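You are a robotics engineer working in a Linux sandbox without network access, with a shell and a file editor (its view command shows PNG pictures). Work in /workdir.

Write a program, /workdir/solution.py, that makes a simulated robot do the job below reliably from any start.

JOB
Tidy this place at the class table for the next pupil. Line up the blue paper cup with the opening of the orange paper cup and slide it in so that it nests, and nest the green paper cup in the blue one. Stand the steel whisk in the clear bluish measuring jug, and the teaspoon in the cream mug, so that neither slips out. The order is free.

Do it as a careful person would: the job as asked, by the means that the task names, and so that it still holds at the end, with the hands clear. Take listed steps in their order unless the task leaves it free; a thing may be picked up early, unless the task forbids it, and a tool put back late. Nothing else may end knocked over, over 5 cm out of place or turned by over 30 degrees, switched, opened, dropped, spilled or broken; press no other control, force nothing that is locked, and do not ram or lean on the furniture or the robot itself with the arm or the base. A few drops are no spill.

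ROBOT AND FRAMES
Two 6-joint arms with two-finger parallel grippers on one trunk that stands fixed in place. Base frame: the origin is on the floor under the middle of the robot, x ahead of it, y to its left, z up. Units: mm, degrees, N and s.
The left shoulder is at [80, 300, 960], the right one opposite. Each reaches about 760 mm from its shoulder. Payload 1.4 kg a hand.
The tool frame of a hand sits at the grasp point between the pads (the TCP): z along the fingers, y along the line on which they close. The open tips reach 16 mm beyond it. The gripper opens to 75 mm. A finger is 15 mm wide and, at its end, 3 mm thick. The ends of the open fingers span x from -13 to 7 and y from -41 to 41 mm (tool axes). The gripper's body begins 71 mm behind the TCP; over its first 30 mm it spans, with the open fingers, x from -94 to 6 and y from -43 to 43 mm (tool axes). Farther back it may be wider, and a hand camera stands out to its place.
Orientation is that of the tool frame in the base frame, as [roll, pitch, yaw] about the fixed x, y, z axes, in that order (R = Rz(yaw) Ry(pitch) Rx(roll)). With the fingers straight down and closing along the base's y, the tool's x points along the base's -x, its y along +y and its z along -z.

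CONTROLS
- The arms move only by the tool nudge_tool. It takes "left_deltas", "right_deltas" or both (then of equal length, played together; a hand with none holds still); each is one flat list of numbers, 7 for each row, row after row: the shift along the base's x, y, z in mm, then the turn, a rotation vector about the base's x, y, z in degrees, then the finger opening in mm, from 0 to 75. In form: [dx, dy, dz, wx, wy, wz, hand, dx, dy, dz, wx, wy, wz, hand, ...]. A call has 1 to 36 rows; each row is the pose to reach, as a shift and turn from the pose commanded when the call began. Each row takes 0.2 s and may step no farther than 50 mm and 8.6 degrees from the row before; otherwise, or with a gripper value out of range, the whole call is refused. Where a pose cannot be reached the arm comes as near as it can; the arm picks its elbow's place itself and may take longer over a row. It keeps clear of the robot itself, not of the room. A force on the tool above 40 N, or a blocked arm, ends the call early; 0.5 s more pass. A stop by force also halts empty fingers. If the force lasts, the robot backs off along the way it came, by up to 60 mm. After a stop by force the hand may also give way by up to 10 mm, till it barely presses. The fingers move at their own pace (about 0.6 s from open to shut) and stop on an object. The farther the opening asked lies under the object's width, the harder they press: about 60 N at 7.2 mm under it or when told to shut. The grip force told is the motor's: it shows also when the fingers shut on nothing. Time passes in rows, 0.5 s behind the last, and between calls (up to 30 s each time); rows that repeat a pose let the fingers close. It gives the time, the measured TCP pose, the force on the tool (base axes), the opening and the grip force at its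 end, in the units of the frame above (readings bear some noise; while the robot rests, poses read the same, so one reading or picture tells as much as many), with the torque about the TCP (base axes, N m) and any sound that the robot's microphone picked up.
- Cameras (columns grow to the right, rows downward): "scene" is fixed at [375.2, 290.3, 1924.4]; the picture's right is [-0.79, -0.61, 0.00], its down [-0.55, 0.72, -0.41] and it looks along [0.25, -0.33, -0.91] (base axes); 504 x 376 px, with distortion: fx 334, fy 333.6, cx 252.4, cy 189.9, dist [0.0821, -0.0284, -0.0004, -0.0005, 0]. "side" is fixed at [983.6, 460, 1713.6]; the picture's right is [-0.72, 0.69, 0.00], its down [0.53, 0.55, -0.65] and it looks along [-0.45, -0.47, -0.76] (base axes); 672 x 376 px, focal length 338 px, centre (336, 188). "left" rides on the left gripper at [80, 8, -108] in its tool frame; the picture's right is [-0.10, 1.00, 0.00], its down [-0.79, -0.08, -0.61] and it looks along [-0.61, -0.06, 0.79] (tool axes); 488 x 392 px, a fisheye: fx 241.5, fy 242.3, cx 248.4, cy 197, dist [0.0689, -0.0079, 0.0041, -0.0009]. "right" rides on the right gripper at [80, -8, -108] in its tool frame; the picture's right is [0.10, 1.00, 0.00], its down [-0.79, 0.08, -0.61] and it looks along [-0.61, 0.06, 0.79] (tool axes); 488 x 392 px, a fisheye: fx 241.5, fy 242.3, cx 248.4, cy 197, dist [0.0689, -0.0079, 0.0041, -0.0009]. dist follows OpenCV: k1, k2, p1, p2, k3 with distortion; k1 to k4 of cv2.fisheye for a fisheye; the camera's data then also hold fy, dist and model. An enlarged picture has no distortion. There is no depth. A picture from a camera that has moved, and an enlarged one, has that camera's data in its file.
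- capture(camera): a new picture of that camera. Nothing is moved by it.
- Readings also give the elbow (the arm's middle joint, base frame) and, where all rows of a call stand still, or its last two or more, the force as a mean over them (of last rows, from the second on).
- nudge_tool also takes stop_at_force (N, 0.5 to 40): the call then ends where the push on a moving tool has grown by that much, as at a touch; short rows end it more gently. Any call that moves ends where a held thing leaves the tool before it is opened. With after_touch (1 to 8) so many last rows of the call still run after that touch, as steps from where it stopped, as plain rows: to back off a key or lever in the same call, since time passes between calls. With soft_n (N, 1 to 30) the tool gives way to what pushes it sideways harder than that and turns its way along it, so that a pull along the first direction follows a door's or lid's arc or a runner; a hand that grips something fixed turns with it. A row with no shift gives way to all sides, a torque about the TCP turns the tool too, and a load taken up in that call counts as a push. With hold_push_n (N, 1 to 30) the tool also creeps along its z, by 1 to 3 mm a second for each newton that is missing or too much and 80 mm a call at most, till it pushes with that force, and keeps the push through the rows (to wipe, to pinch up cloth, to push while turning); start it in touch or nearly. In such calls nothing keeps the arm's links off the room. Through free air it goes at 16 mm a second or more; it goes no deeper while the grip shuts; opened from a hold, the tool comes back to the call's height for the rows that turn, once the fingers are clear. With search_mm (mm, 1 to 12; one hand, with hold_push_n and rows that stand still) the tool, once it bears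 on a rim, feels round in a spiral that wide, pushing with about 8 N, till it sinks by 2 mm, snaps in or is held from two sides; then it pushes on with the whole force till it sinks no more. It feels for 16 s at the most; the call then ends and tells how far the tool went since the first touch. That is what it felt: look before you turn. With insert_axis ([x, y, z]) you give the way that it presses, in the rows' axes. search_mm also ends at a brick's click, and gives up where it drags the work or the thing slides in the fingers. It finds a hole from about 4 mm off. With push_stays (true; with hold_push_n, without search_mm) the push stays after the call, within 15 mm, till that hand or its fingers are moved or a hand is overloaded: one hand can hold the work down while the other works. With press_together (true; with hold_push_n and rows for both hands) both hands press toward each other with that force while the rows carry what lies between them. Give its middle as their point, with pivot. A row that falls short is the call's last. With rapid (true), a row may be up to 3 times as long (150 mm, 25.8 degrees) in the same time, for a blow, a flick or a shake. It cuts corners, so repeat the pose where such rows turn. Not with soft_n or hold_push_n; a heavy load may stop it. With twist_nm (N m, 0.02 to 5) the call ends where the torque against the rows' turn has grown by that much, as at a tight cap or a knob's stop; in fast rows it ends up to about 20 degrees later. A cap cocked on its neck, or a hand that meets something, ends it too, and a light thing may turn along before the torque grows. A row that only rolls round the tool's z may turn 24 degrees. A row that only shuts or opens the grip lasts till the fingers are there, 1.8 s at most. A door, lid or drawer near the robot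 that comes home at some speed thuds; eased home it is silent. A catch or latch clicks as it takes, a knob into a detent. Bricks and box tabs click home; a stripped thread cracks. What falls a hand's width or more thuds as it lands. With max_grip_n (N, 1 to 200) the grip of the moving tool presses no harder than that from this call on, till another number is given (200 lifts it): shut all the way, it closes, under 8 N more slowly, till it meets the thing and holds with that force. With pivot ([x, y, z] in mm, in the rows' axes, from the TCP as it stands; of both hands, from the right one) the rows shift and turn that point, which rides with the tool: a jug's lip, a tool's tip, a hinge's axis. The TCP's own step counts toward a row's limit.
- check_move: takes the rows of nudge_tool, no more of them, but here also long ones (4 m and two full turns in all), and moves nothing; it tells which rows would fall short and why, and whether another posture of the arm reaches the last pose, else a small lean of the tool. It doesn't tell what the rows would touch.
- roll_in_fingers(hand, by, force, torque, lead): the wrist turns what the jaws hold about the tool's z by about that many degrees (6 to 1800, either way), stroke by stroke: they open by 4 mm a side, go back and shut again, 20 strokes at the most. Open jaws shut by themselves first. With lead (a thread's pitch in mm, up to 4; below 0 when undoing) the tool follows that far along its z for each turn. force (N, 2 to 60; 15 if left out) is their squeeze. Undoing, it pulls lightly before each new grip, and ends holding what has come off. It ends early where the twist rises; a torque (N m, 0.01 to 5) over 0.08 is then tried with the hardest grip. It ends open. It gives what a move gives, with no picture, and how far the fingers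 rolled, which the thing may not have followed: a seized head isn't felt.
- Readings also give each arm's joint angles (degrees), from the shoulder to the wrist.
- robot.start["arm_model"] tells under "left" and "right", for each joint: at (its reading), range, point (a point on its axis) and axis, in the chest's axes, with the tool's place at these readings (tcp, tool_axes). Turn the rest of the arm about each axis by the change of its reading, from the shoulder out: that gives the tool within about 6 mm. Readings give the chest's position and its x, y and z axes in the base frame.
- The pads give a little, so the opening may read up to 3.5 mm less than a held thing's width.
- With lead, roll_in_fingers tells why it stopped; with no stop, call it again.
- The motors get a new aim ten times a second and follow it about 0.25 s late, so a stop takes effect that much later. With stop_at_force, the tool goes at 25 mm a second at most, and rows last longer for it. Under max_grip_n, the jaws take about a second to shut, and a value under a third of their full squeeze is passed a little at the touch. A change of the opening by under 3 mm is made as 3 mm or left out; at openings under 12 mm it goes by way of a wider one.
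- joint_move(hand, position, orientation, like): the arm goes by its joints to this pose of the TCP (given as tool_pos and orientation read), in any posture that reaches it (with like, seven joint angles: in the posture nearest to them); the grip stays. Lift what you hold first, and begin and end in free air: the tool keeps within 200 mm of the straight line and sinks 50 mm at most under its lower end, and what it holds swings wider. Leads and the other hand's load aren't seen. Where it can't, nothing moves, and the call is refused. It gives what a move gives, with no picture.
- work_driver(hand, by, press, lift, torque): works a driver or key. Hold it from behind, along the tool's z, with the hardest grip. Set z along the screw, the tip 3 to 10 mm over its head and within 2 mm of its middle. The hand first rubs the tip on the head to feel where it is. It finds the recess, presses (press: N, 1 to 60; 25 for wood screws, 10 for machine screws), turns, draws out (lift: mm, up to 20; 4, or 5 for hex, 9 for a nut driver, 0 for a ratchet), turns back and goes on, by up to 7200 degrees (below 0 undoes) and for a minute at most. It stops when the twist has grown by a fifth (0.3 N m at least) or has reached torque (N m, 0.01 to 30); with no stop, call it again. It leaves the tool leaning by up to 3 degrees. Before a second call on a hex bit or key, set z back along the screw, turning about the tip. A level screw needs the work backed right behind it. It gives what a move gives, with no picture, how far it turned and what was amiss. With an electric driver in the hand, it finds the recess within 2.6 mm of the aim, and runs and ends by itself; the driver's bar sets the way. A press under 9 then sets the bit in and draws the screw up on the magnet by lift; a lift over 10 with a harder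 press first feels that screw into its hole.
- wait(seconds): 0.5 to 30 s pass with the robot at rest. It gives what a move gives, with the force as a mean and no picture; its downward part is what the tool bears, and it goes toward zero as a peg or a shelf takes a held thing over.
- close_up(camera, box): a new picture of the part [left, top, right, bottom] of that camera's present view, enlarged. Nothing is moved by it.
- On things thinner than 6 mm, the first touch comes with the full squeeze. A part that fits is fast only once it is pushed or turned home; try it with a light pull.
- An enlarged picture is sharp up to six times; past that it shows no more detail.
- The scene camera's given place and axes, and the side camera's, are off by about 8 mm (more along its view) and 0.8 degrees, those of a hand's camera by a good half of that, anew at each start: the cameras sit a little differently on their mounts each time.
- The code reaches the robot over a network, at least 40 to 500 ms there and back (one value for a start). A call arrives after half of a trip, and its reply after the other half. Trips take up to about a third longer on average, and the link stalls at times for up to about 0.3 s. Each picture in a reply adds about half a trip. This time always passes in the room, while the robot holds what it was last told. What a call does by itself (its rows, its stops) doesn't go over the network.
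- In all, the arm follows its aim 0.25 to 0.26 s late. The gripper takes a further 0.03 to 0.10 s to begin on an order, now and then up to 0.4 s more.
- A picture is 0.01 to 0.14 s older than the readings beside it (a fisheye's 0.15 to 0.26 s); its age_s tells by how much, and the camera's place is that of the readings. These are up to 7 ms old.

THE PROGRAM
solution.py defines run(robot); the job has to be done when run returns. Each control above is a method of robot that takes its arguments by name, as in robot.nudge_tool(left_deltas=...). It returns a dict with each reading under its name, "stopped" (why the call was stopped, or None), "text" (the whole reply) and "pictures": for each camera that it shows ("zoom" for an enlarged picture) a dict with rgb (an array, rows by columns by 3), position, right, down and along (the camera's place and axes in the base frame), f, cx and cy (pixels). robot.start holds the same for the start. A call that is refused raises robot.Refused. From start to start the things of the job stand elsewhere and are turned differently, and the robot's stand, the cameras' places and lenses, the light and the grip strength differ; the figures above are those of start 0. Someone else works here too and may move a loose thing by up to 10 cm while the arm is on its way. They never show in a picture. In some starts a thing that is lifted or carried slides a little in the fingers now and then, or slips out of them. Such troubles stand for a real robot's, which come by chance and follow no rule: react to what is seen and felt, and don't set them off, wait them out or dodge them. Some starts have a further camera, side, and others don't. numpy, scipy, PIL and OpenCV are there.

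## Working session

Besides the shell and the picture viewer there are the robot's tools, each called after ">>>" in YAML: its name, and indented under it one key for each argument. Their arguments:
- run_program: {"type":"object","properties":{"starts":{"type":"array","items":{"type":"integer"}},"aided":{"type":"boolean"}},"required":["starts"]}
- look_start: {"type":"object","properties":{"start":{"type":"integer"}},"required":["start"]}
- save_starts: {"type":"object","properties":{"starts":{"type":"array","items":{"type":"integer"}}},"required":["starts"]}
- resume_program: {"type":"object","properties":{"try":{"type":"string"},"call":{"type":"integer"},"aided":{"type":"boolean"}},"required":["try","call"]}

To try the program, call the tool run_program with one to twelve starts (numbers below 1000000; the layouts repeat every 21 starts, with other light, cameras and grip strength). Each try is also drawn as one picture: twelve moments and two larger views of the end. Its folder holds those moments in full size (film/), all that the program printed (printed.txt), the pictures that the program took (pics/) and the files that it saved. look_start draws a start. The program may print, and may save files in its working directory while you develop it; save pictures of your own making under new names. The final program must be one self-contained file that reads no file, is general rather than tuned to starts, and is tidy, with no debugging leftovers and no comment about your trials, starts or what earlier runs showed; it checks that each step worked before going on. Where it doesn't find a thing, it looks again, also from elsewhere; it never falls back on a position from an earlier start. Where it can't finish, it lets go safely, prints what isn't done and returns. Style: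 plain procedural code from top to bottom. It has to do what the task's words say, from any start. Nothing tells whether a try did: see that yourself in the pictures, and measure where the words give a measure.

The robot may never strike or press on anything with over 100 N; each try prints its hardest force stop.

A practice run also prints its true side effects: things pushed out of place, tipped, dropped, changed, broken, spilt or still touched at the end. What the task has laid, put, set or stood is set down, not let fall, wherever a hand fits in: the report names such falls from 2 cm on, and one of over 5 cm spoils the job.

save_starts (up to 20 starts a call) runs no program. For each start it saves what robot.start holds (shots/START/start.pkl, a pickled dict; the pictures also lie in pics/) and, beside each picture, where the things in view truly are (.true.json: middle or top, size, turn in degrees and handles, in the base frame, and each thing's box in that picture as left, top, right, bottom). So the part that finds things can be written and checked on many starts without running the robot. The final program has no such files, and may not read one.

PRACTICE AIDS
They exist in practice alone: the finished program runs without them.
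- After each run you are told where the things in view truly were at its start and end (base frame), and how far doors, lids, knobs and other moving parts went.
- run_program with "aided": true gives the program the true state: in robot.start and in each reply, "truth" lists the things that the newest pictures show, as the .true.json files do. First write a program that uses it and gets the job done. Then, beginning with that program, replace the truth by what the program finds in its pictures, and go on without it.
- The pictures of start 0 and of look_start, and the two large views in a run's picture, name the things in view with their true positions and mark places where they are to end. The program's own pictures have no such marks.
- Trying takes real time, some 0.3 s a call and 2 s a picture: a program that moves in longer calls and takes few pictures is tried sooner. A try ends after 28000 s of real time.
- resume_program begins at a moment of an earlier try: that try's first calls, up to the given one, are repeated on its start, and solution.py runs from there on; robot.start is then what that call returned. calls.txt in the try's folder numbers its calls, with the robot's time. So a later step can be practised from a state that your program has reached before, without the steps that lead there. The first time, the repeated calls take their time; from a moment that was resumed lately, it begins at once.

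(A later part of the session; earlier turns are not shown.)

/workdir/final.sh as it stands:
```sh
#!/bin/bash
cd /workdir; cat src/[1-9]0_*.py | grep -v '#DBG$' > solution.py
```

```bash
cd /workdir; ./final.sh; python lint.py; sed -n 1,640p solution.py
```

```text
lines 1738 longest 120 over120 0
unused top []
look_at_load unused [] undefined ['play'] shadows []
"""Nest three paper cups, stand a whisk in a jug and a teaspoon in a mug.

The program first calibrates the arms against the overhead camera by matching hand
camera pictures to a map of the table. It then finds each thing by its shape, plans
reachable and collision-free moves, looks again just before each grasp and release,
and checks the result of every step. Lengths are in mm and angles in degrees.
"""
from itertools import product
from types import SimpleNamespace

import cv2
import numpy as np
from scipy.optimize import least_squares
from scipy.spatial.transform import Rotation

UP = np.array([0.0, 0.0, 1.0])
HANDS = ("left", "right")
SIDE = {"left": 1, "right": -1}

# What goes into what, in the order of work; the light, tall stack of cups is finished last.
STEPS = (("blue cup", "orange cup"), ("teaspoon", "mug"), ("whisk", "jug"), ("green cup", "blue cup"))
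NAMES = ("blue cup", "orange cup", "green cup", "jug", "mug", "whisk", "teaspoon")

# The table top and the part of it that is searched (x from, x to, y from, y to).
TABLE = 851.0
AREA = (230, 960, -640, 640)


# ---------------------------------------------------------------- geometry

def first_of(items):
    return items[0]


def unit(v):
    return np.asarray(v, float) / max(np.linalg.norm(v), 1e-9)


def cross(a, b):
    return np.array([a[1] * b[2] - a[2] * b[1], a[2] * b[0] - a[0] * b[2], a[0] * b[1] - a[1] * b[0]])


def turn(vector):
    """Rotation matrix of a rotation vector."""
    return cv2.Rodrigues(np.radians(np.asarray(vector, float)))[0]


def turn_of(matrix):
    """Rotation vector of a rotation matrix."""
    return np.degrees(cv2.Rodrigues(matrix)[0].ravel())


def heading(azimuth):
    return np.array([np.cos(np.radians(azimuth)), np.sin(np.radians(azimuth)), 0.0])


def azimuth_of(v):
    return np.degrees(np.arctan2(v[1], v[0]))


def angle_between(a, b):
    return np.degrees(np.arccos(np.clip(unit(a) @ unit(b), -1, 1)))


def aim(azimuth, pitch, roll=0.0):
    """Tool axes with the fingers toward the azimuth, pitched down from level."""
    y = heading(azimuth + 90)
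    z = turn(y * pitch) @ heading(azimuth)
    return np.column_stack([cross(y, z), y, z]) @ turn([0, 0, roll])


def blend(a, b, share):
    """The pose that lies the given share of the way from pose a to pose b."""
    return a[0] + (b[0] - a[0]) * share, turn(turn_of(b[1] @ a[1].T) * share) @ a[1]


def blur(image, sigma):
    return cv2.GaussianBlur(image, (0, 0), sigma)


def disc(radius):
    return cv2.getStructuringElement(cv2.MORPH_ELLIPSE, (2 * radius + 1, 2 * radius + 1))


# ---------------------------------------------------------------- cameras

def picture_of(reply):
    return with_axes(next(iter(reply["pictures"].values())))


def with_axes(picture):
    u, _, vt = np.linalg.svd(np.column_stack([picture["right"], picture["down"], picture["along"]]))
    return dict(picture, position=np.asarray(picture["position"], float), axes=u @ vt)


def shifted(camera, error):
    """The camera turned by error[:3] and moved by error[3:]."""
    return dict(camera, axes=turn(error[:3]) @ camera["axes"], position=camera["position"] + error[3:])


def project(camera, points):
    """Pixels of points of the base frame."""
    local = (np.asarray(points, float) - camera["position"]) @ camera["axes"]
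    x, y, z = local[..., 0], local[..., 1], local[..., 2]
    if camera.get("model") == "fisheye":
        r = np.maximum(np.hypot(x, y), 1e-9)
        angle = np.minimum(np.arctan2(r, z), 1.6)
        gain = angle * fisheye_gain(camera, angle) / r
        x, y = x * gain, y * gain
    else:
        x, y = x / np.maximum(z, 1), y / np.maximum(z, 1)
        if camera.get("model") == "radial":
            x, y = distort(camera, x, y)
    return np.stack([camera["cx"] + camera["f"] * x, camera["cy"] + camera.get("fy", camera["f"]) * y], -1)


def fisheye_gain(camera, angle):
    k, a2 = camera["dist"], angle * angle
    return 1 + a2 * (k[0] + a2 * (k[1] + a2 * (k[2] + a2 * k[3])))


def distort(camera, x, y):
    k1, k2, p1, p2, k3 = camera["dist"]
    r2 = np.minimum(x * x + y * y, 2)
    gain = 1 + r2 * (k1 + r2 * (k2 + r2 * k3))
    return (x * gain + 2 * p1 * x * y + p2 * (r2 + 2 * x * x),
            y * gain + 2 * p2 * x * y + p1 * (r2 + 2 * y * y))


def sight_lines(camera, pixels):
    """Directions (base frame) through pixels of a fisheye or an undistorted picture."""
    x = (pixels[..., 0] - camera["cx"]) / camera["f"]
    y = (pixels[..., 1] - camera["cy"]) / camera.get("fy", camera["f"])
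    z = np.ones_like(x)
    if camera.get("model") == "fisheye":
        r = angle = np.maximum(np.hypot(x, y), 1e-9)
        for _ in range(6):
            angle = r / fisheye_gain(camera, angle)
        z = r / np.tan(angle)
    lines = np.stack([x, y, z], -1)
    return lines / np.linalg.norm(lines, axis=-1, keepdims=True) @ camera["axes"].T


def on_level(origin, lines, height):
    """Where sight lines meet the level plane at this height."""
    return origin + lines * ((height - origin[2]) / np.minimum(lines[..., 2:], -0.01))


def pixel_grid(camera):
    rows, columns = camera["rgb"].shape[:2]
    return np.stack(np.meshgrid(np.arange(columns), np.arange(rows)), -1).astype(float)


def level_grid(box, height, step=1.0):
    """Points of a level plane; rows run along x and columns along y."""
    x, y = np.meshgrid(np.arange(box[0], box[1], step), np.arange(box[2], box[3], step), indexing="ij")
    return np.stack([x, y, np.full_like(x, height)], -1)


def sample(camera, points, image):
    """Values of an image of this camera at a 2-d array of points, and which are in view."""
    pixels = project(camera, points).astype(np.float32)
    u, v = pixels[..., 0], pixels[..., 1]
    inside = (u >= 0) & (u <= image.shape[1] - 1) & (v >= 0) & (v <= image.shape[0] - 1)
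    return cv2.remap(image, u, v, cv2.INTER_LINEAR, borderMode=cv2.BORDER_REPLICATE), inside


def paleness(rgb):
    """Near 1 for white and grey, near 0.3 for the orange mats, whatever the brightness."""
    rgb = rgb.astype(np.float32) + 8
    return (rgb[..., 1] + rgb[..., 2]) / (2 * rgb[..., 0])


# ---------------------------------------------------------------- arm model

# Link lengths, the forearm's fixed bend and the TCP's place beside and beyond the wrist.
HIP, UPPER_ARM, FOREARM, WRIST, BEND = 20.0, 264.0, 252.3, 74.0, 13.77
TCP_ASIDE, TCP_BEYOND = 44.0, 166.3
JOINTS = [0, 1, 3, 4, 5, 6]
# How far each joint gives under gravity, in degrees per metre of lever.
SAG = np.array([0.0, 2.2, 2.0, 3.9, 10.6, 0.0])
# How far each joint trails its command through friction, in degrees.
FRICTION = np.array([0.22, 0.72, 0.48, 0.48, 0.37, 0.3])
# Expected size of an arm's errors: joint offsets, base turn and shift, camera turn and shift.
ARM_SPREAD = np.array([0.5, 0.8, 1.0, 4, 1.5, 2.5] + [0.4, 1.0, 0.3, 15, 5, 5] + [0.45] * 3 + [5] * 3)


def describe_arm(start, hand):
    model = start["arm_model"][hand]
    base = np.array(model["point"][0]) * [1, 1, 0] + start["chest position"]
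    camera = with_axes(start["pictures"][hand])
    position, axes = read_pose(start, hand)
    limits = np.array(model["range"], float)[JOINTS]
    limits[2, 0] = BEND + 8
    return SimpleNamespace(
        hand=hand, side=SIDE[hand], base=base, limits=limits, error=np.zeros(18), drift=np.zeros(3),
        lens=((camera["position"] - position) @ axes, axes.T @ camera["axes"]),
        command=(position, axes), astray=False, grip=75.0, tips=None, held=None)


def read_pose(reading, hand):
    axes = Rotation.from_euler("xyz", reading[hand + "_orientation"], degrees=True).as_matrix()
    return np.array(reading[hand + "_tool_pos"], float), axes


def ideal_chain(arm, q):
    """Shoulder, elbow, wrist, wrist crossing and TCP, and the tool's axes, of a faultless arm."""
    out = heading(-arm.side * q[0])
    angles = np.radians([q[1], q[1] + q[2] - BEND, q[1] + q[2] + q[3], q[1] + q[2] + q[3] + 90])
    upper, fore, link, x0 = np.outer(np.sin(angles), out) + np.outer(np.cos(angles), UP)
    swing, roll = np.radians([arm.side * (q[4] - 90), -arm.side * q[5]])
    z = link * np.cos(swing) + cross(UP, out) * np.sin(swing)
    x = x0 * np.cos(roll) + cross(z, x0) * np.sin(roll)
    links = [arm.base + HIP * out, UPPER_ARM * upper, FOREARM * fore, WRIST * link, TCP_ASIDE * x + TCP_BEYOND * z]
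    return np.cumsum(links, 0), np.column_stack([x, cross(z, x), z])


def ideal_joints(arm, position, axes):
    """Joint angles of a faultless arm for a pose; out of reach shows as a straight elbow."""
    x, z = axes[:, 0], axes[:, 2]
    centre = position - TCP_ASIDE * x - TCP_BEYOND * z - arm.base
    azimuth = azimuth_of(centre)
    out = heading(azimuth)
    link = np.arctan2(z @ out, z[2]) % (2 * np.pi)
    swing = np.arcsin(np.clip(z @ cross(UP, out), -1, 1))
    ahead, rise = centre @ out - HIP - WRIST * np.sin(link), centre[2] - WRIST * np.cos(link)
    cosine = (ahead ** 2 + rise ** 2 - UPPER_ARM ** 2 - FOREARM ** 2) / (2 * UPPER_ARM * FOREARM)
    elbow = np.arccos(np.clip(cosine, -1, 1))
    shoulder = np.arctan2(ahead, rise) - np.arctan2(FOREARM * np.sin(elbow), UPPER_ARM + FOREARM * np.cos(elbow))
    x0 = out * np.cos(link) - UP * np.sin(link)
    roll = np.arctan2(x @ cross(z, x0), x @ x0)
    shoulder, elbow, link, swing, roll = np.degrees([shoulder, elbow, link, swing, roll])
    return np.array([-arm.side * azimuth, shoulder, elbow + BEND, link - shoulder - elbow - BEND,
                     90 + arm.side * swing, -arm.side * roll])


def joint_slip(arm, q):
    """True joint angles less those that the motors read."""
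    (shoulder, elbow, wrist, centre, _), axes = ideal_chain(arm, q)
    out, load = heading(-arm.side * q[0]), axes @ [54.0, 0, 70]
    swing_axis = arm.side * cross(unit(centre - wrist), cross(UP, out))
    levers = np.array([0, (centre - shoulder) @ out, (centre - elbow) @ out, (centre + load - wrist) @ out,
                       cross(UP, load) @ swing_axis, 0]) / 1000
    return arm.error[:6] + SAG * levers


def chain(arm, q):
    """Like ideal_chain, for true joint angles on the arm's true base; the drift is the error last seen nearby."""
    points, axes = ideal_chain(arm, q)
    tilt = turn(arm.error[6:9])
    return (points - arm.base) @ tilt.T + arm.base + arm.error[9:12] + arm.drift, tilt @ axes


def pose_at(arm, q):
    points, axes = chain(arm, q)
    return points[-1], axes


def joints_for(arm, pose):
    """True joint angles for a true pose."""
    tilt = turn(arm.error[6:9])
    return ideal_joints(arm, (pose[0] - arm.base - arm.error[9:12] - arm.drift) @ tilt + arm.base, tilt.T @ pose[1])


def true_joints(arm, pose_read):
    q = ideal_joints(arm, *pose_read)
    return q + joint_slip(arm, q)


def pose_to_command(arm, q):
    points, axes = ideal_chain(arm, q - joint_slip(arm, q - arm.error[:6]))
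    return points[-1], axes


def joint_room(arm, q):
    """Degrees left to the nearest joint limit."""
    q = q - arm.error[:6]
    return min((q - arm.limits[:, 0]).min(), (arm.limits[:, 1] - q).min())


def camera_on(arm, pose, picture):
    """The picture's camera as it truly sits on a hand at this pose."""
    return dict(picture, arm=arm, position=pose[0] + pose[1] @ (arm.lens[0] + arm.error[15:18]),
                axes=pose[1] @ turn(arm.error[12:15]) @ arm.lens[1])


def true_camera(arm, picture):
    axes = picture["axes"] @ arm.lens[1].T
    q = true_joints(arm, (picture["position"] - axes @ arm.lens[0], axes))
    return camera_on(arm, pose_at(arm, q), picture)


# ---------------------------------------------------------------- moving

def joints_now(s, arm):
    return true_joints(arm, read_pose(s.reading, arm.hand))


def pose_now(s, arm):
    return pose_at(arm, joints_now(s, arm))


def send(s, arm, poses, **options):
    """Command these poses, one a row; gives the reason of a stop, if there was one."""
    for first in range(0, len(poses), 18):
        rows, (position, axes) = poses[first:first + 18], arm.command
        flat = [float(v) for p, r in rows for v in (*(p - position), *turn_of(r @ axes.T), arm.grip)]
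        try:
            s.reading = s.robot.nudge_tool(**{arm.hand + "_deltas": flat}, **options)
        except s.robot.Refused as refusal:
            return f"refused: {refusal}"
        arm.command = rows[-1]
        if s.reading["stopped"] or "out of reach" in s.reading["text"]:
            arm.command, arm.astray = read_pose(s.reading, arm.hand), True
        if s.reading["stopped"]:
            return s.reading["stopped"]
    return None


def renew_command(s, arm):
    """After a move that ended early the commanded pose is only roughly known; set it anew, in free air."""
    position, angles = arm.command[0], Rotation.from_matrix(arm.command[1]).as_euler("xyz", degrees=True)
    try:
        s.reading = s.robot.joint_move(hand=arm.hand, position=position.tolist(), orientation=angles.tolist(),
                                       like=list(s.reading[arm.hand + "_joint angles"]))
        arm.astray = False
    except s.robot.Refused as refusal:
        print(f"The {arm.hand} arm's pose could not be set anew: {refusal}")


def follow(s, arm, postures, pace=40.0, urge=1.0):
    """Go through these postures by the joints, at about pace mm a row, leading each joint by its friction."""
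    fine = []
    for a, b in zip([joints_now(s, arm)] + postures, postures):
        lead = urge * FRICTION * np.tanh((b - a) / 0.25)
        lead[2] = max(lead[2], BEND + 4 - b[2] + arm.error[2])
        fine += [pose_to_command(arm, q + lead) for q in np.linspace(a, b, 2 + int(np.abs(b - a).max() / 0.4))[1:]]
    fine = [blend(arm.command, fine[0], share) for share in np.linspace(0, 1, 12)] + fine
    poses = [arm.command]
    for last, pose in zip(fine, fine[1:]):
        if (np.linalg.norm(pose[0] - poses[-1][0]) > pace
                or np.linalg.norm(turn_of(pose[1] @ poses[-1][1].T)) > min(pace / 4, 8)):
            poses.append(last)
        if np.linalg.norm(pose[0] - poses[-1][0]) > 48 or np.linalg.norm(turn_of(pose[1] @ poses[-1][1].T)) > 8.4:
            poses.append(blend(last, pose, 0.5))
    return send(s, arm, poses[1:] + [fine[-1]] * 2)


def miss(s, arm, q):
    """How far the hand is from where this posture would have it."""
    return np.linalg.norm(pose_at(arm, q)[0] - pose_now(s, arm)[0])


def reach(s, arm, q, pace, within):
    """Go to a posture, and urge the joints on where they have stuck short of it."""
    stopped = follow(s, arm, [q], pace)
    for urge in (1.2, 1.5):
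        if not stopped and miss(s, arm, q) > within:
            stopped = follow(s, arm, [q], pace, urge)
    return stopped or ("fell short" if miss(s, arm, q) > 12 else None)


def set_grip(s, arm, opening, **options):
    arm.grip = float(opening)
    send(s, arm, [arm.command] * 3, **options)
    return s.reading[arm.hand + "_grip_width"]


def relax(s, arm, sink=0.0):
    """Command the hand to where it is, so that it neither presses nor springs when it lets go."""
    position, axes = read_pose(s.reading, arm.hand)
    send(s, arm, [blend(arm.command, (position - UP * sink, axes), share) for share in (0.25, 0.5, 0.75, 1)])


# ---------------------------------------------------------------- calibration

SCENE_SPREAD = np.array([0.5, 0.5, 0.3, 5, 5, 10])
# The corner of an open fingertip that stands out in the hand camera's picture (tool axes).
FINGERTIPS = np.array([[6.5, -39.2, 16.3], [6.5, 39.2, 16.3]])
# Views of the table for the left hand (x, y, z, azimuth, pitch, roll); the right mirrors them.
CALIBRATION_VIEWS = [
    (440, 170, 1080, -20, 65, 0), (480, 230, 1075, -10, 60, 80), (660, 160, 1075, -5, 28, 85),
    (610, 130, 1070, -15, 42, 0), (470, 0, 1075, -25, 45, -80), (400, 60, 1075, -65, 50, -15)]
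PARKED = np.array([-62.0, -12, 82, 72, 90, 0])


def scene_camera(s, picture):
    return shifted(picture, s.scene_error)


def zoom(s, middle, width, height):
    """An enlarged part of the overhead picture, as it is taken (uncorrected)."""
    rows, columns = s.scene["rgb"].shape[:2]
    width, height = min(width, columns), min(height, rows)
    left, top = np.clip(middle[0] - width / 2, 0, columns - width), np.clip(middle[1] - height / 2, 0, rows - height)
    return picture_of(s.robot.close_up(camera="scene", box=[int(v) for v in (left, top, left + width, top + height)]))


def photograph_table(s):
    """Overlapping overhead pictures of the work area, at about a pixel per millimetre."""
    rows, columns = s.scene["rgb"].shape[:2]
    pixels = project(s.scene, level_grid((AREA[0] + 80, AREA[1] - 80, AREA[2] + 120, AREA[3] - 120), TABLE, 25))
    pixels = pixels[(pixels > 0).all(-1) & (pixels < [columns, rows]).all(-1)]
    size = np.array([columns, rows]) * s.scene["f"] / (s.scene["position"][2] - TABLE + 100)
    low, high = pixels.min(0), pixels.max(0)
    counts = np.maximum(np.ceil((high - low - 0.1 * size) / (0.9 * size)), 1).astype(int)
    middles = [np.linspace(a + w / 2, b - w / 2, n) for a, b, w, n in zip(low, high, size, counts)]
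    return [zoom(s, middle, *size) for middle in product(*middles)
            if (np.abs(pixels - middle) < 0.42 * size).all(-1).sum() > 8]


def mosaic(cameras, points):
    """The pictures laid over these points, with their exposures evened out, and what is covered."""
    total, weight = np.zeros(points.shape, np.float32), np.zeros(points.shape[:2], np.float32)
    for camera in cameras:
        colour, inside = sample(camera, points, camera["rgb"])
        colour, shared = colour.astype(np.float32) + 1, inside & (weight > 0)
        if shared.sum() > 500:
            colour *= np.median(total[shared] / weight[shared][:, None] / colour[shared], 0)
        share = np.minimum(cv2.distanceTransform(inside.astype(np.uint8), cv2.DIST_L2, 3), 30)
        total += colour * share[..., None]
        weight += share
    return total / np.maximum(weight, 1e-6)[..., None], weight > 0


def mat_pixels(rgb):
    return (paleness(rgb) < 0.56) & (rgb[..., 0] > 70) & (rgb[..., 1] < 0.56 * rgb[..., 0])


def map_table(s):
    """A top view of the mats' print, against which the hand cameras find their places."""
    rgb, covered = mosaic([scene_camera(s, tile) for tile in s.tiles], level_grid(AREA, TABLE))
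    mats = cv2.morphologyEx((mat_pixels(rgb) & covered).astype(np.uint8), cv2.MORPH_OPEN, disc(3))
    usable = cv2.dilate(cv2.morphologyEx(mats, cv2.MORPH_CLOSE, disc(7)), disc(5)) & covered
    wide = cv2.morphologyEx(cv2.morphologyEx(mats, cv2.MORPH_CLOSE, disc(7)), cv2.MORPH_OPEN, np.ones((70, 70)))
    rows = np.flatnonzero(wide.sum(1) > 100)
    top = np.zeros_like(mats)
    top[max(rows[0] - 60, 0):rows[-1]] = 1
    s.table = SimpleNamespace(print=blur(np.minimum(paleness(rgb), 0.75), 0.8), usable=usable.astype(np.uint8), top=top,
                              front=AREA[0] + rows[0], camera=scene_camera(s, s.scene), error=s.scene_error.copy())


def contrast(image, mask, sigma):
    """The image's detail at one scale, evened out to the same strength everywhere."""
    mask = mask.astype(np.float32)

    def mean(values, width):
        return blur(values * mask, width) / (blur(mask, width) + 1e-3)

    detail = mean(image, sigma) - mean(image, 2.5 * sigma)
    return detail / np.sqrt(mean(detail * detail, 5 * sigma) + 0.008 ** 2) * mask


def lit_pixels(picture):
    return cv2.erode((picture["rgb"].max(-1) > 60).astype(np.uint8), disc(2))


def seen_sharply(camera, points):
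    """Table points that are near enough, and not seen at too flat an angle."""
    return ((points - camera["position"]) ** 2).sum(-1) < 1200 * (camera["position"][2] - TABLE)


def rough_places(s, camera, pivot, wide):
    """The likeliest errors of a hand camera's place, by sliding its top view over the table map."""
    step, border = 2, 30 if wide else 10
    grid = level_grid(AREA, TABLE, step)[border:-border, border:-border]
    table = contrast(cv2.resize(s.table.print, None, fx=1 / step, fy=1 / step, interpolation=cv2.INTER_AREA),
                     s.table.usable[::step, ::step], 1.2)
    image = np.dstack([np.minimum(paleness(camera["rgb"]), 0.75), lit_pixels(camera)]).astype(np.float32)
    sideways, found = unit(cross(UP, pivot - s.arms["left"].base * [1, np.sign(pivot[1]) or 1, 1])), []
    ranges = (np.arange(-10, 11, 2.5), (-2.5, 0, 2.5), (-16, 0, 16)) if wide else ((-1.5, 0, 1.5), [0], [0])
    for tilt, twist, lift in product(*ranges):
        rotation = sideways * tilt + UP * twist
        lever = camera["position"] - pivot
        error = np.r_[rotation, turn(rotation) @ lever - lever + UP * lift]
        view, inside = sample(shifted(camera, error), grid, image)
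        mask = inside & (view[..., 1] > 0.9) & seen_sharply(camera, grid)
        scores = cv2.matchTemplate(table, contrast(view[..., 0], mask, 1.2), cv2.TM_CCORR)
        _, score, _, (column, row) = cv2.minMaxLoc(scores)
        found.append((score, error + np.array([0, 0, 0, row - border, column - border, 0]) * step))
    return [error for _, error in sorted(found, key=lambda f: -f[0])[:3 if wide else 1]]


def match_patches(s, camera, lines, sigma):
    """Pair patches of a hand picture with the table map: pixels, table points and their weights."""
    points = on_level(camera["position"], lines @ camera["axes"].T, TABLE)
    u, v = (points[..., 1] - AREA[2]).astype(np.float32), (points[..., 0] - AREA[0]).astype(np.float32)
    mask = cv2.remap(s.table.usable, u, v, cv2.INTER_NEAREST) & lit_pixels(camera) & seen_sharply(camera, points)
    expected = contrast(cv2.remap(s.table.print, u, v, cv2.INTER_LINEAR), mask, sigma)
    seen = contrast(np.minimum(paleness(camera["rgb"]), 0.75), mask, sigma)
    core = cv2.erode(mask, disc(1))
    slope_v, slope_u = np.gradient((expected + seen) / 2) * core

    def cells(values):
        return cv2.blur(values.astype(np.float32), (21, 21))[8::16, 8::16]

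    alike = cells(expected * seen) / np.sqrt(cells(expected ** 2) * cells(seen ** 2) + 1e-3)
    keep = (alike > (0.6 if sigma < 1.2 else 0.25)) & (cells(core) > 0.4)
    slopes = (slope_u, slope_v)
    tensor = np.stack([np.stack([cells(a * b)[keep] for a in slopes], -1) for b in slopes], -1)
    pull = np.stack([cells(a * (expected - seen))[keep] for a in slopes], -1)
    size = np.trace(tensor, axis1=1, axis2=2)[:, None, None] + 1e-9
    tensor, pull = tensor / size + 0.01 * np.eye(2), pull / size[:, 0]
    pixels = pixel_grid(camera)[8::16, 8::16][keep] + np.linalg.solve(tensor, pull[..., None])[..., 0]
    return pixels, points[8::16, 8::16][keep], np.linalg.cholesky(tensor) * alike[keep][:, None, None] ** 2


def patch_misfit(camera, pixels, points, weights):
    return np.einsum("ni,nij->nj", project(camera, points) - pixels, weights)


def better_error(camera, error, patches, sigma):
    """The error of the camera's place, near the given one, that suits these patches best."""
    def misfit(guess):
        return np.r_[patch_misfit(shifted(camera, guess), *patches).ravel(), (guess - error) / [3, 3, 3, 10, 10, 10]]

    return least_squares(misfit, error, loss="soft_l1", f_scale=0.3 * sigma, max_nfev=8).x


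def register(s, arm, picture, wide):
    """Match a hand picture to the table map; gives the patches that agree, or None."""
    camera = true_camera(arm, picture)
    lines = sight_lines(dict(camera, axes=np.eye(3)), pixel_grid(camera))
    pivot, best = camera["position"] - camera["axes"] @ arm.lens[1].T @ arm.lens[0], None
    for error in rough_places(s, camera, pivot, wide):
        for sigma in (3, 3, 2, 2, 2, 1.3, 1.3, 0.9, 0.9):
            patches = match_patches(s, shifted(camera, error), lines, sigma)
            if len(patches[0]) < 10:
                break
            error = better_error(camera, error, patches, sigma)
        else:
            agree = np.linalg.norm(patch_misfit(shifted(camera, error), *patches), axis=1) < 0.5
            if agree.sum() >= 40 and (best is None or agree.sum() > len(best[0])):
                best = [part[agree] for part in patches]
    if best is None:
        return None
    lines = (best[1] - s.table.camera["position"]) @ s.table.camera["axes"]
    return SimpleNamespace(arm=arm, picture=picture, pixels=best[0], scene_lines=lines, weights=best[2])


def find_fingertips(arm, pictures):
    """Pixels of the open fingertips: the tops of the two wedges that never show the mat's colour."""
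    rgb = np.array([blur(picture["rgb"].astype(np.float32), 0.6) for picture in pictures])
    redness = (rgb[..., 0] - rgb[..., 2]).max(0)
    tips = []
    for u, v in project(camera_on(arm, (np.zeros(3), np.eye(3)), pictures[0]), FINGERTIPS).astype(int):
        window = redness[v - 22:v + 36, u - 24:u + 25]
        _, labels = cv2.connectedComponents((window < 0.5 * np.percentile(window, 70)).astype(np.uint8))
        finger = np.bincount(labels[-1], minlength=2)[1:].argmax() + 1
        rows, columns = np.nonzero(labels == finger)
        if len(rows) < 40 or rows.min() == 0 or (rows < rows.min() + 4).sum() > 30:
            return None
        top = rows < rows.min() + 2
        tips.append([u - 24 + columns[top].mean(), v - 22 + rows.min() - 0.5])
    return np.array(tips)


def view_misfit(s, view):
    scene = scene_camera(s, s.scene)
    points = on_level(scene["position"], view.scene_lines @ scene["axes"].T, TABLE)
    return patch_misfit(true_camera(view.arm, view.picture), view.pixels, points, view.weights)


def adjust(s):
    """Fit the errors of the overhead camera and of both arms to all registered views."""
    spread = np.r_[SCENE_SPREAD, ARM_SPREAD, ARM_SPREAD]

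    def misfit(values):
        s.scene_error, s.arms["left"].error, s.arms["right"].error = np.split(values * spread, [6, 24])
        parts = [values] + [view_misfit(s, view).ravel() / 1.5 for view in s.views]
        for arm in s.arms.values():
            if arm.tips is not None:
                camera = camera_on(arm, (np.zeros(3), np.eye(3)), s.first[arm.hand])
                parts.append((project(camera, FINGERTIPS) - arm.tips).ravel() / 0.7)
        return np.concatenate(parts)

    start = np.r_[s.scene_error, s.arms["left"].error, s.arms["right"].error] / spread
    misfit(least_squares(misfit, start, method="lm", max_nfev=400).x)


def parked(arm):
    return PARKED + arm.error[:6]


def raise_hand(s, arm):
    """Lift a hand straight up, tipping it no more than its reach needs, and swing it aside."""
    position, axes = pose_now(s, arm)
    sideways, path = unit(cross(position - arm.base, UP)), []
    for lift in range(20, 201, 20):
        tipped = [joints_for(arm, (position + UP * lift, turn(sideways * tip) @ axes)) for tip in range(60)]
        path += [q for q in tipped if joint_room(arm, q) > 4][:1]
    follow(s, arm, path + [parked(arm)])


def calibrate(s, arm):
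    """Look at the mats from several postures and fit the arm's errors; tells whether it worked."""
    pictures = []
    for x, y, z, azimuth, pitch, roll in CALIBRATION_VIEWS:
        q = joints_for(arm, (np.array([x, y * arm.side, z]), aim(azimuth * arm.side, pitch, roll * arm.side)))
        q = np.clip(q, arm.limits[:, 0] + 3, arm.limits[:, 1] - 10)
        follow(s, arm, [q])
        pictures.append(hand_picture(s, arm))
        known = sum(view.arm is arm for view in s.views)
        view = register(s, arm, pictures[-1], wide=known < 1) or register(s, arm, pictures[-1], wide=True)
        if view:
            s.views.append(view)
            adjust(s)
    arm.tips = find_fingertips(arm, pictures)
    adjust(s)
    s.glimpses += [true_camera(arm, picture) for picture in pictures]
    follow(s, arm, [parked(arm)])
    return sum(view.arm is arm for view in s.views) >= 3


def hand_picture(s, arm):
    s.reading = s.robot.wait(seconds=0.5)
    return picture_of(s.robot.capture(camera=arm.hand))


def begin(robot):
    start = robot.start
    return SimpleNamespace(
        robot=robot, reading=start, scene=with_axes(start["pictures"]["scene"]), scene_error=np.zeros(6),
        first={hand: with_axes(start["pictures"][hand]) for hand in HANDS},
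        arms={hand: describe_arm(start, hand) for hand in HANDS}, views=[], glimpses=[], clutter=[],
        things={name: make_thing(name.split()[-1], np.zeros(3), np.eye(3)) for name in NAMES})


# ---------------------------------------------------------------- finding things

# Each thing as (height, radius) along its own z, from the end that is lowest when it stands.
PROFILES = {
    "cup": np.array([[0, 27.8], [100.5, 41.1]]),
    "mug": np.array([[0, 39.0], [95, 39.0]]),
    "jug": np.array([[0, 50.0], [145, 60.0]]),
    "whisk": np.array([[0, 1], [3, 9], [10, 16], [22, 23], [43, 26], [65, 24], [100, 16], [140, 7],
                       [161, 4], [162, 7.5], [169, 9.5], [274, 9.5], [275, 3], [287, 3.0]]),
    "teaspoon": np.array([[0, 1], [2, 5.5], [8, 10.5], [16, 13.3], [23, 14], [30, 13.3], [38, 10.5], [44, 5.5],
                          [47, 2], [80, 2.7], [125, 4.3], [137, 4.2], [140, 1.5]])}
# Utensils: telling stretches of the outline (from, to, points).
```

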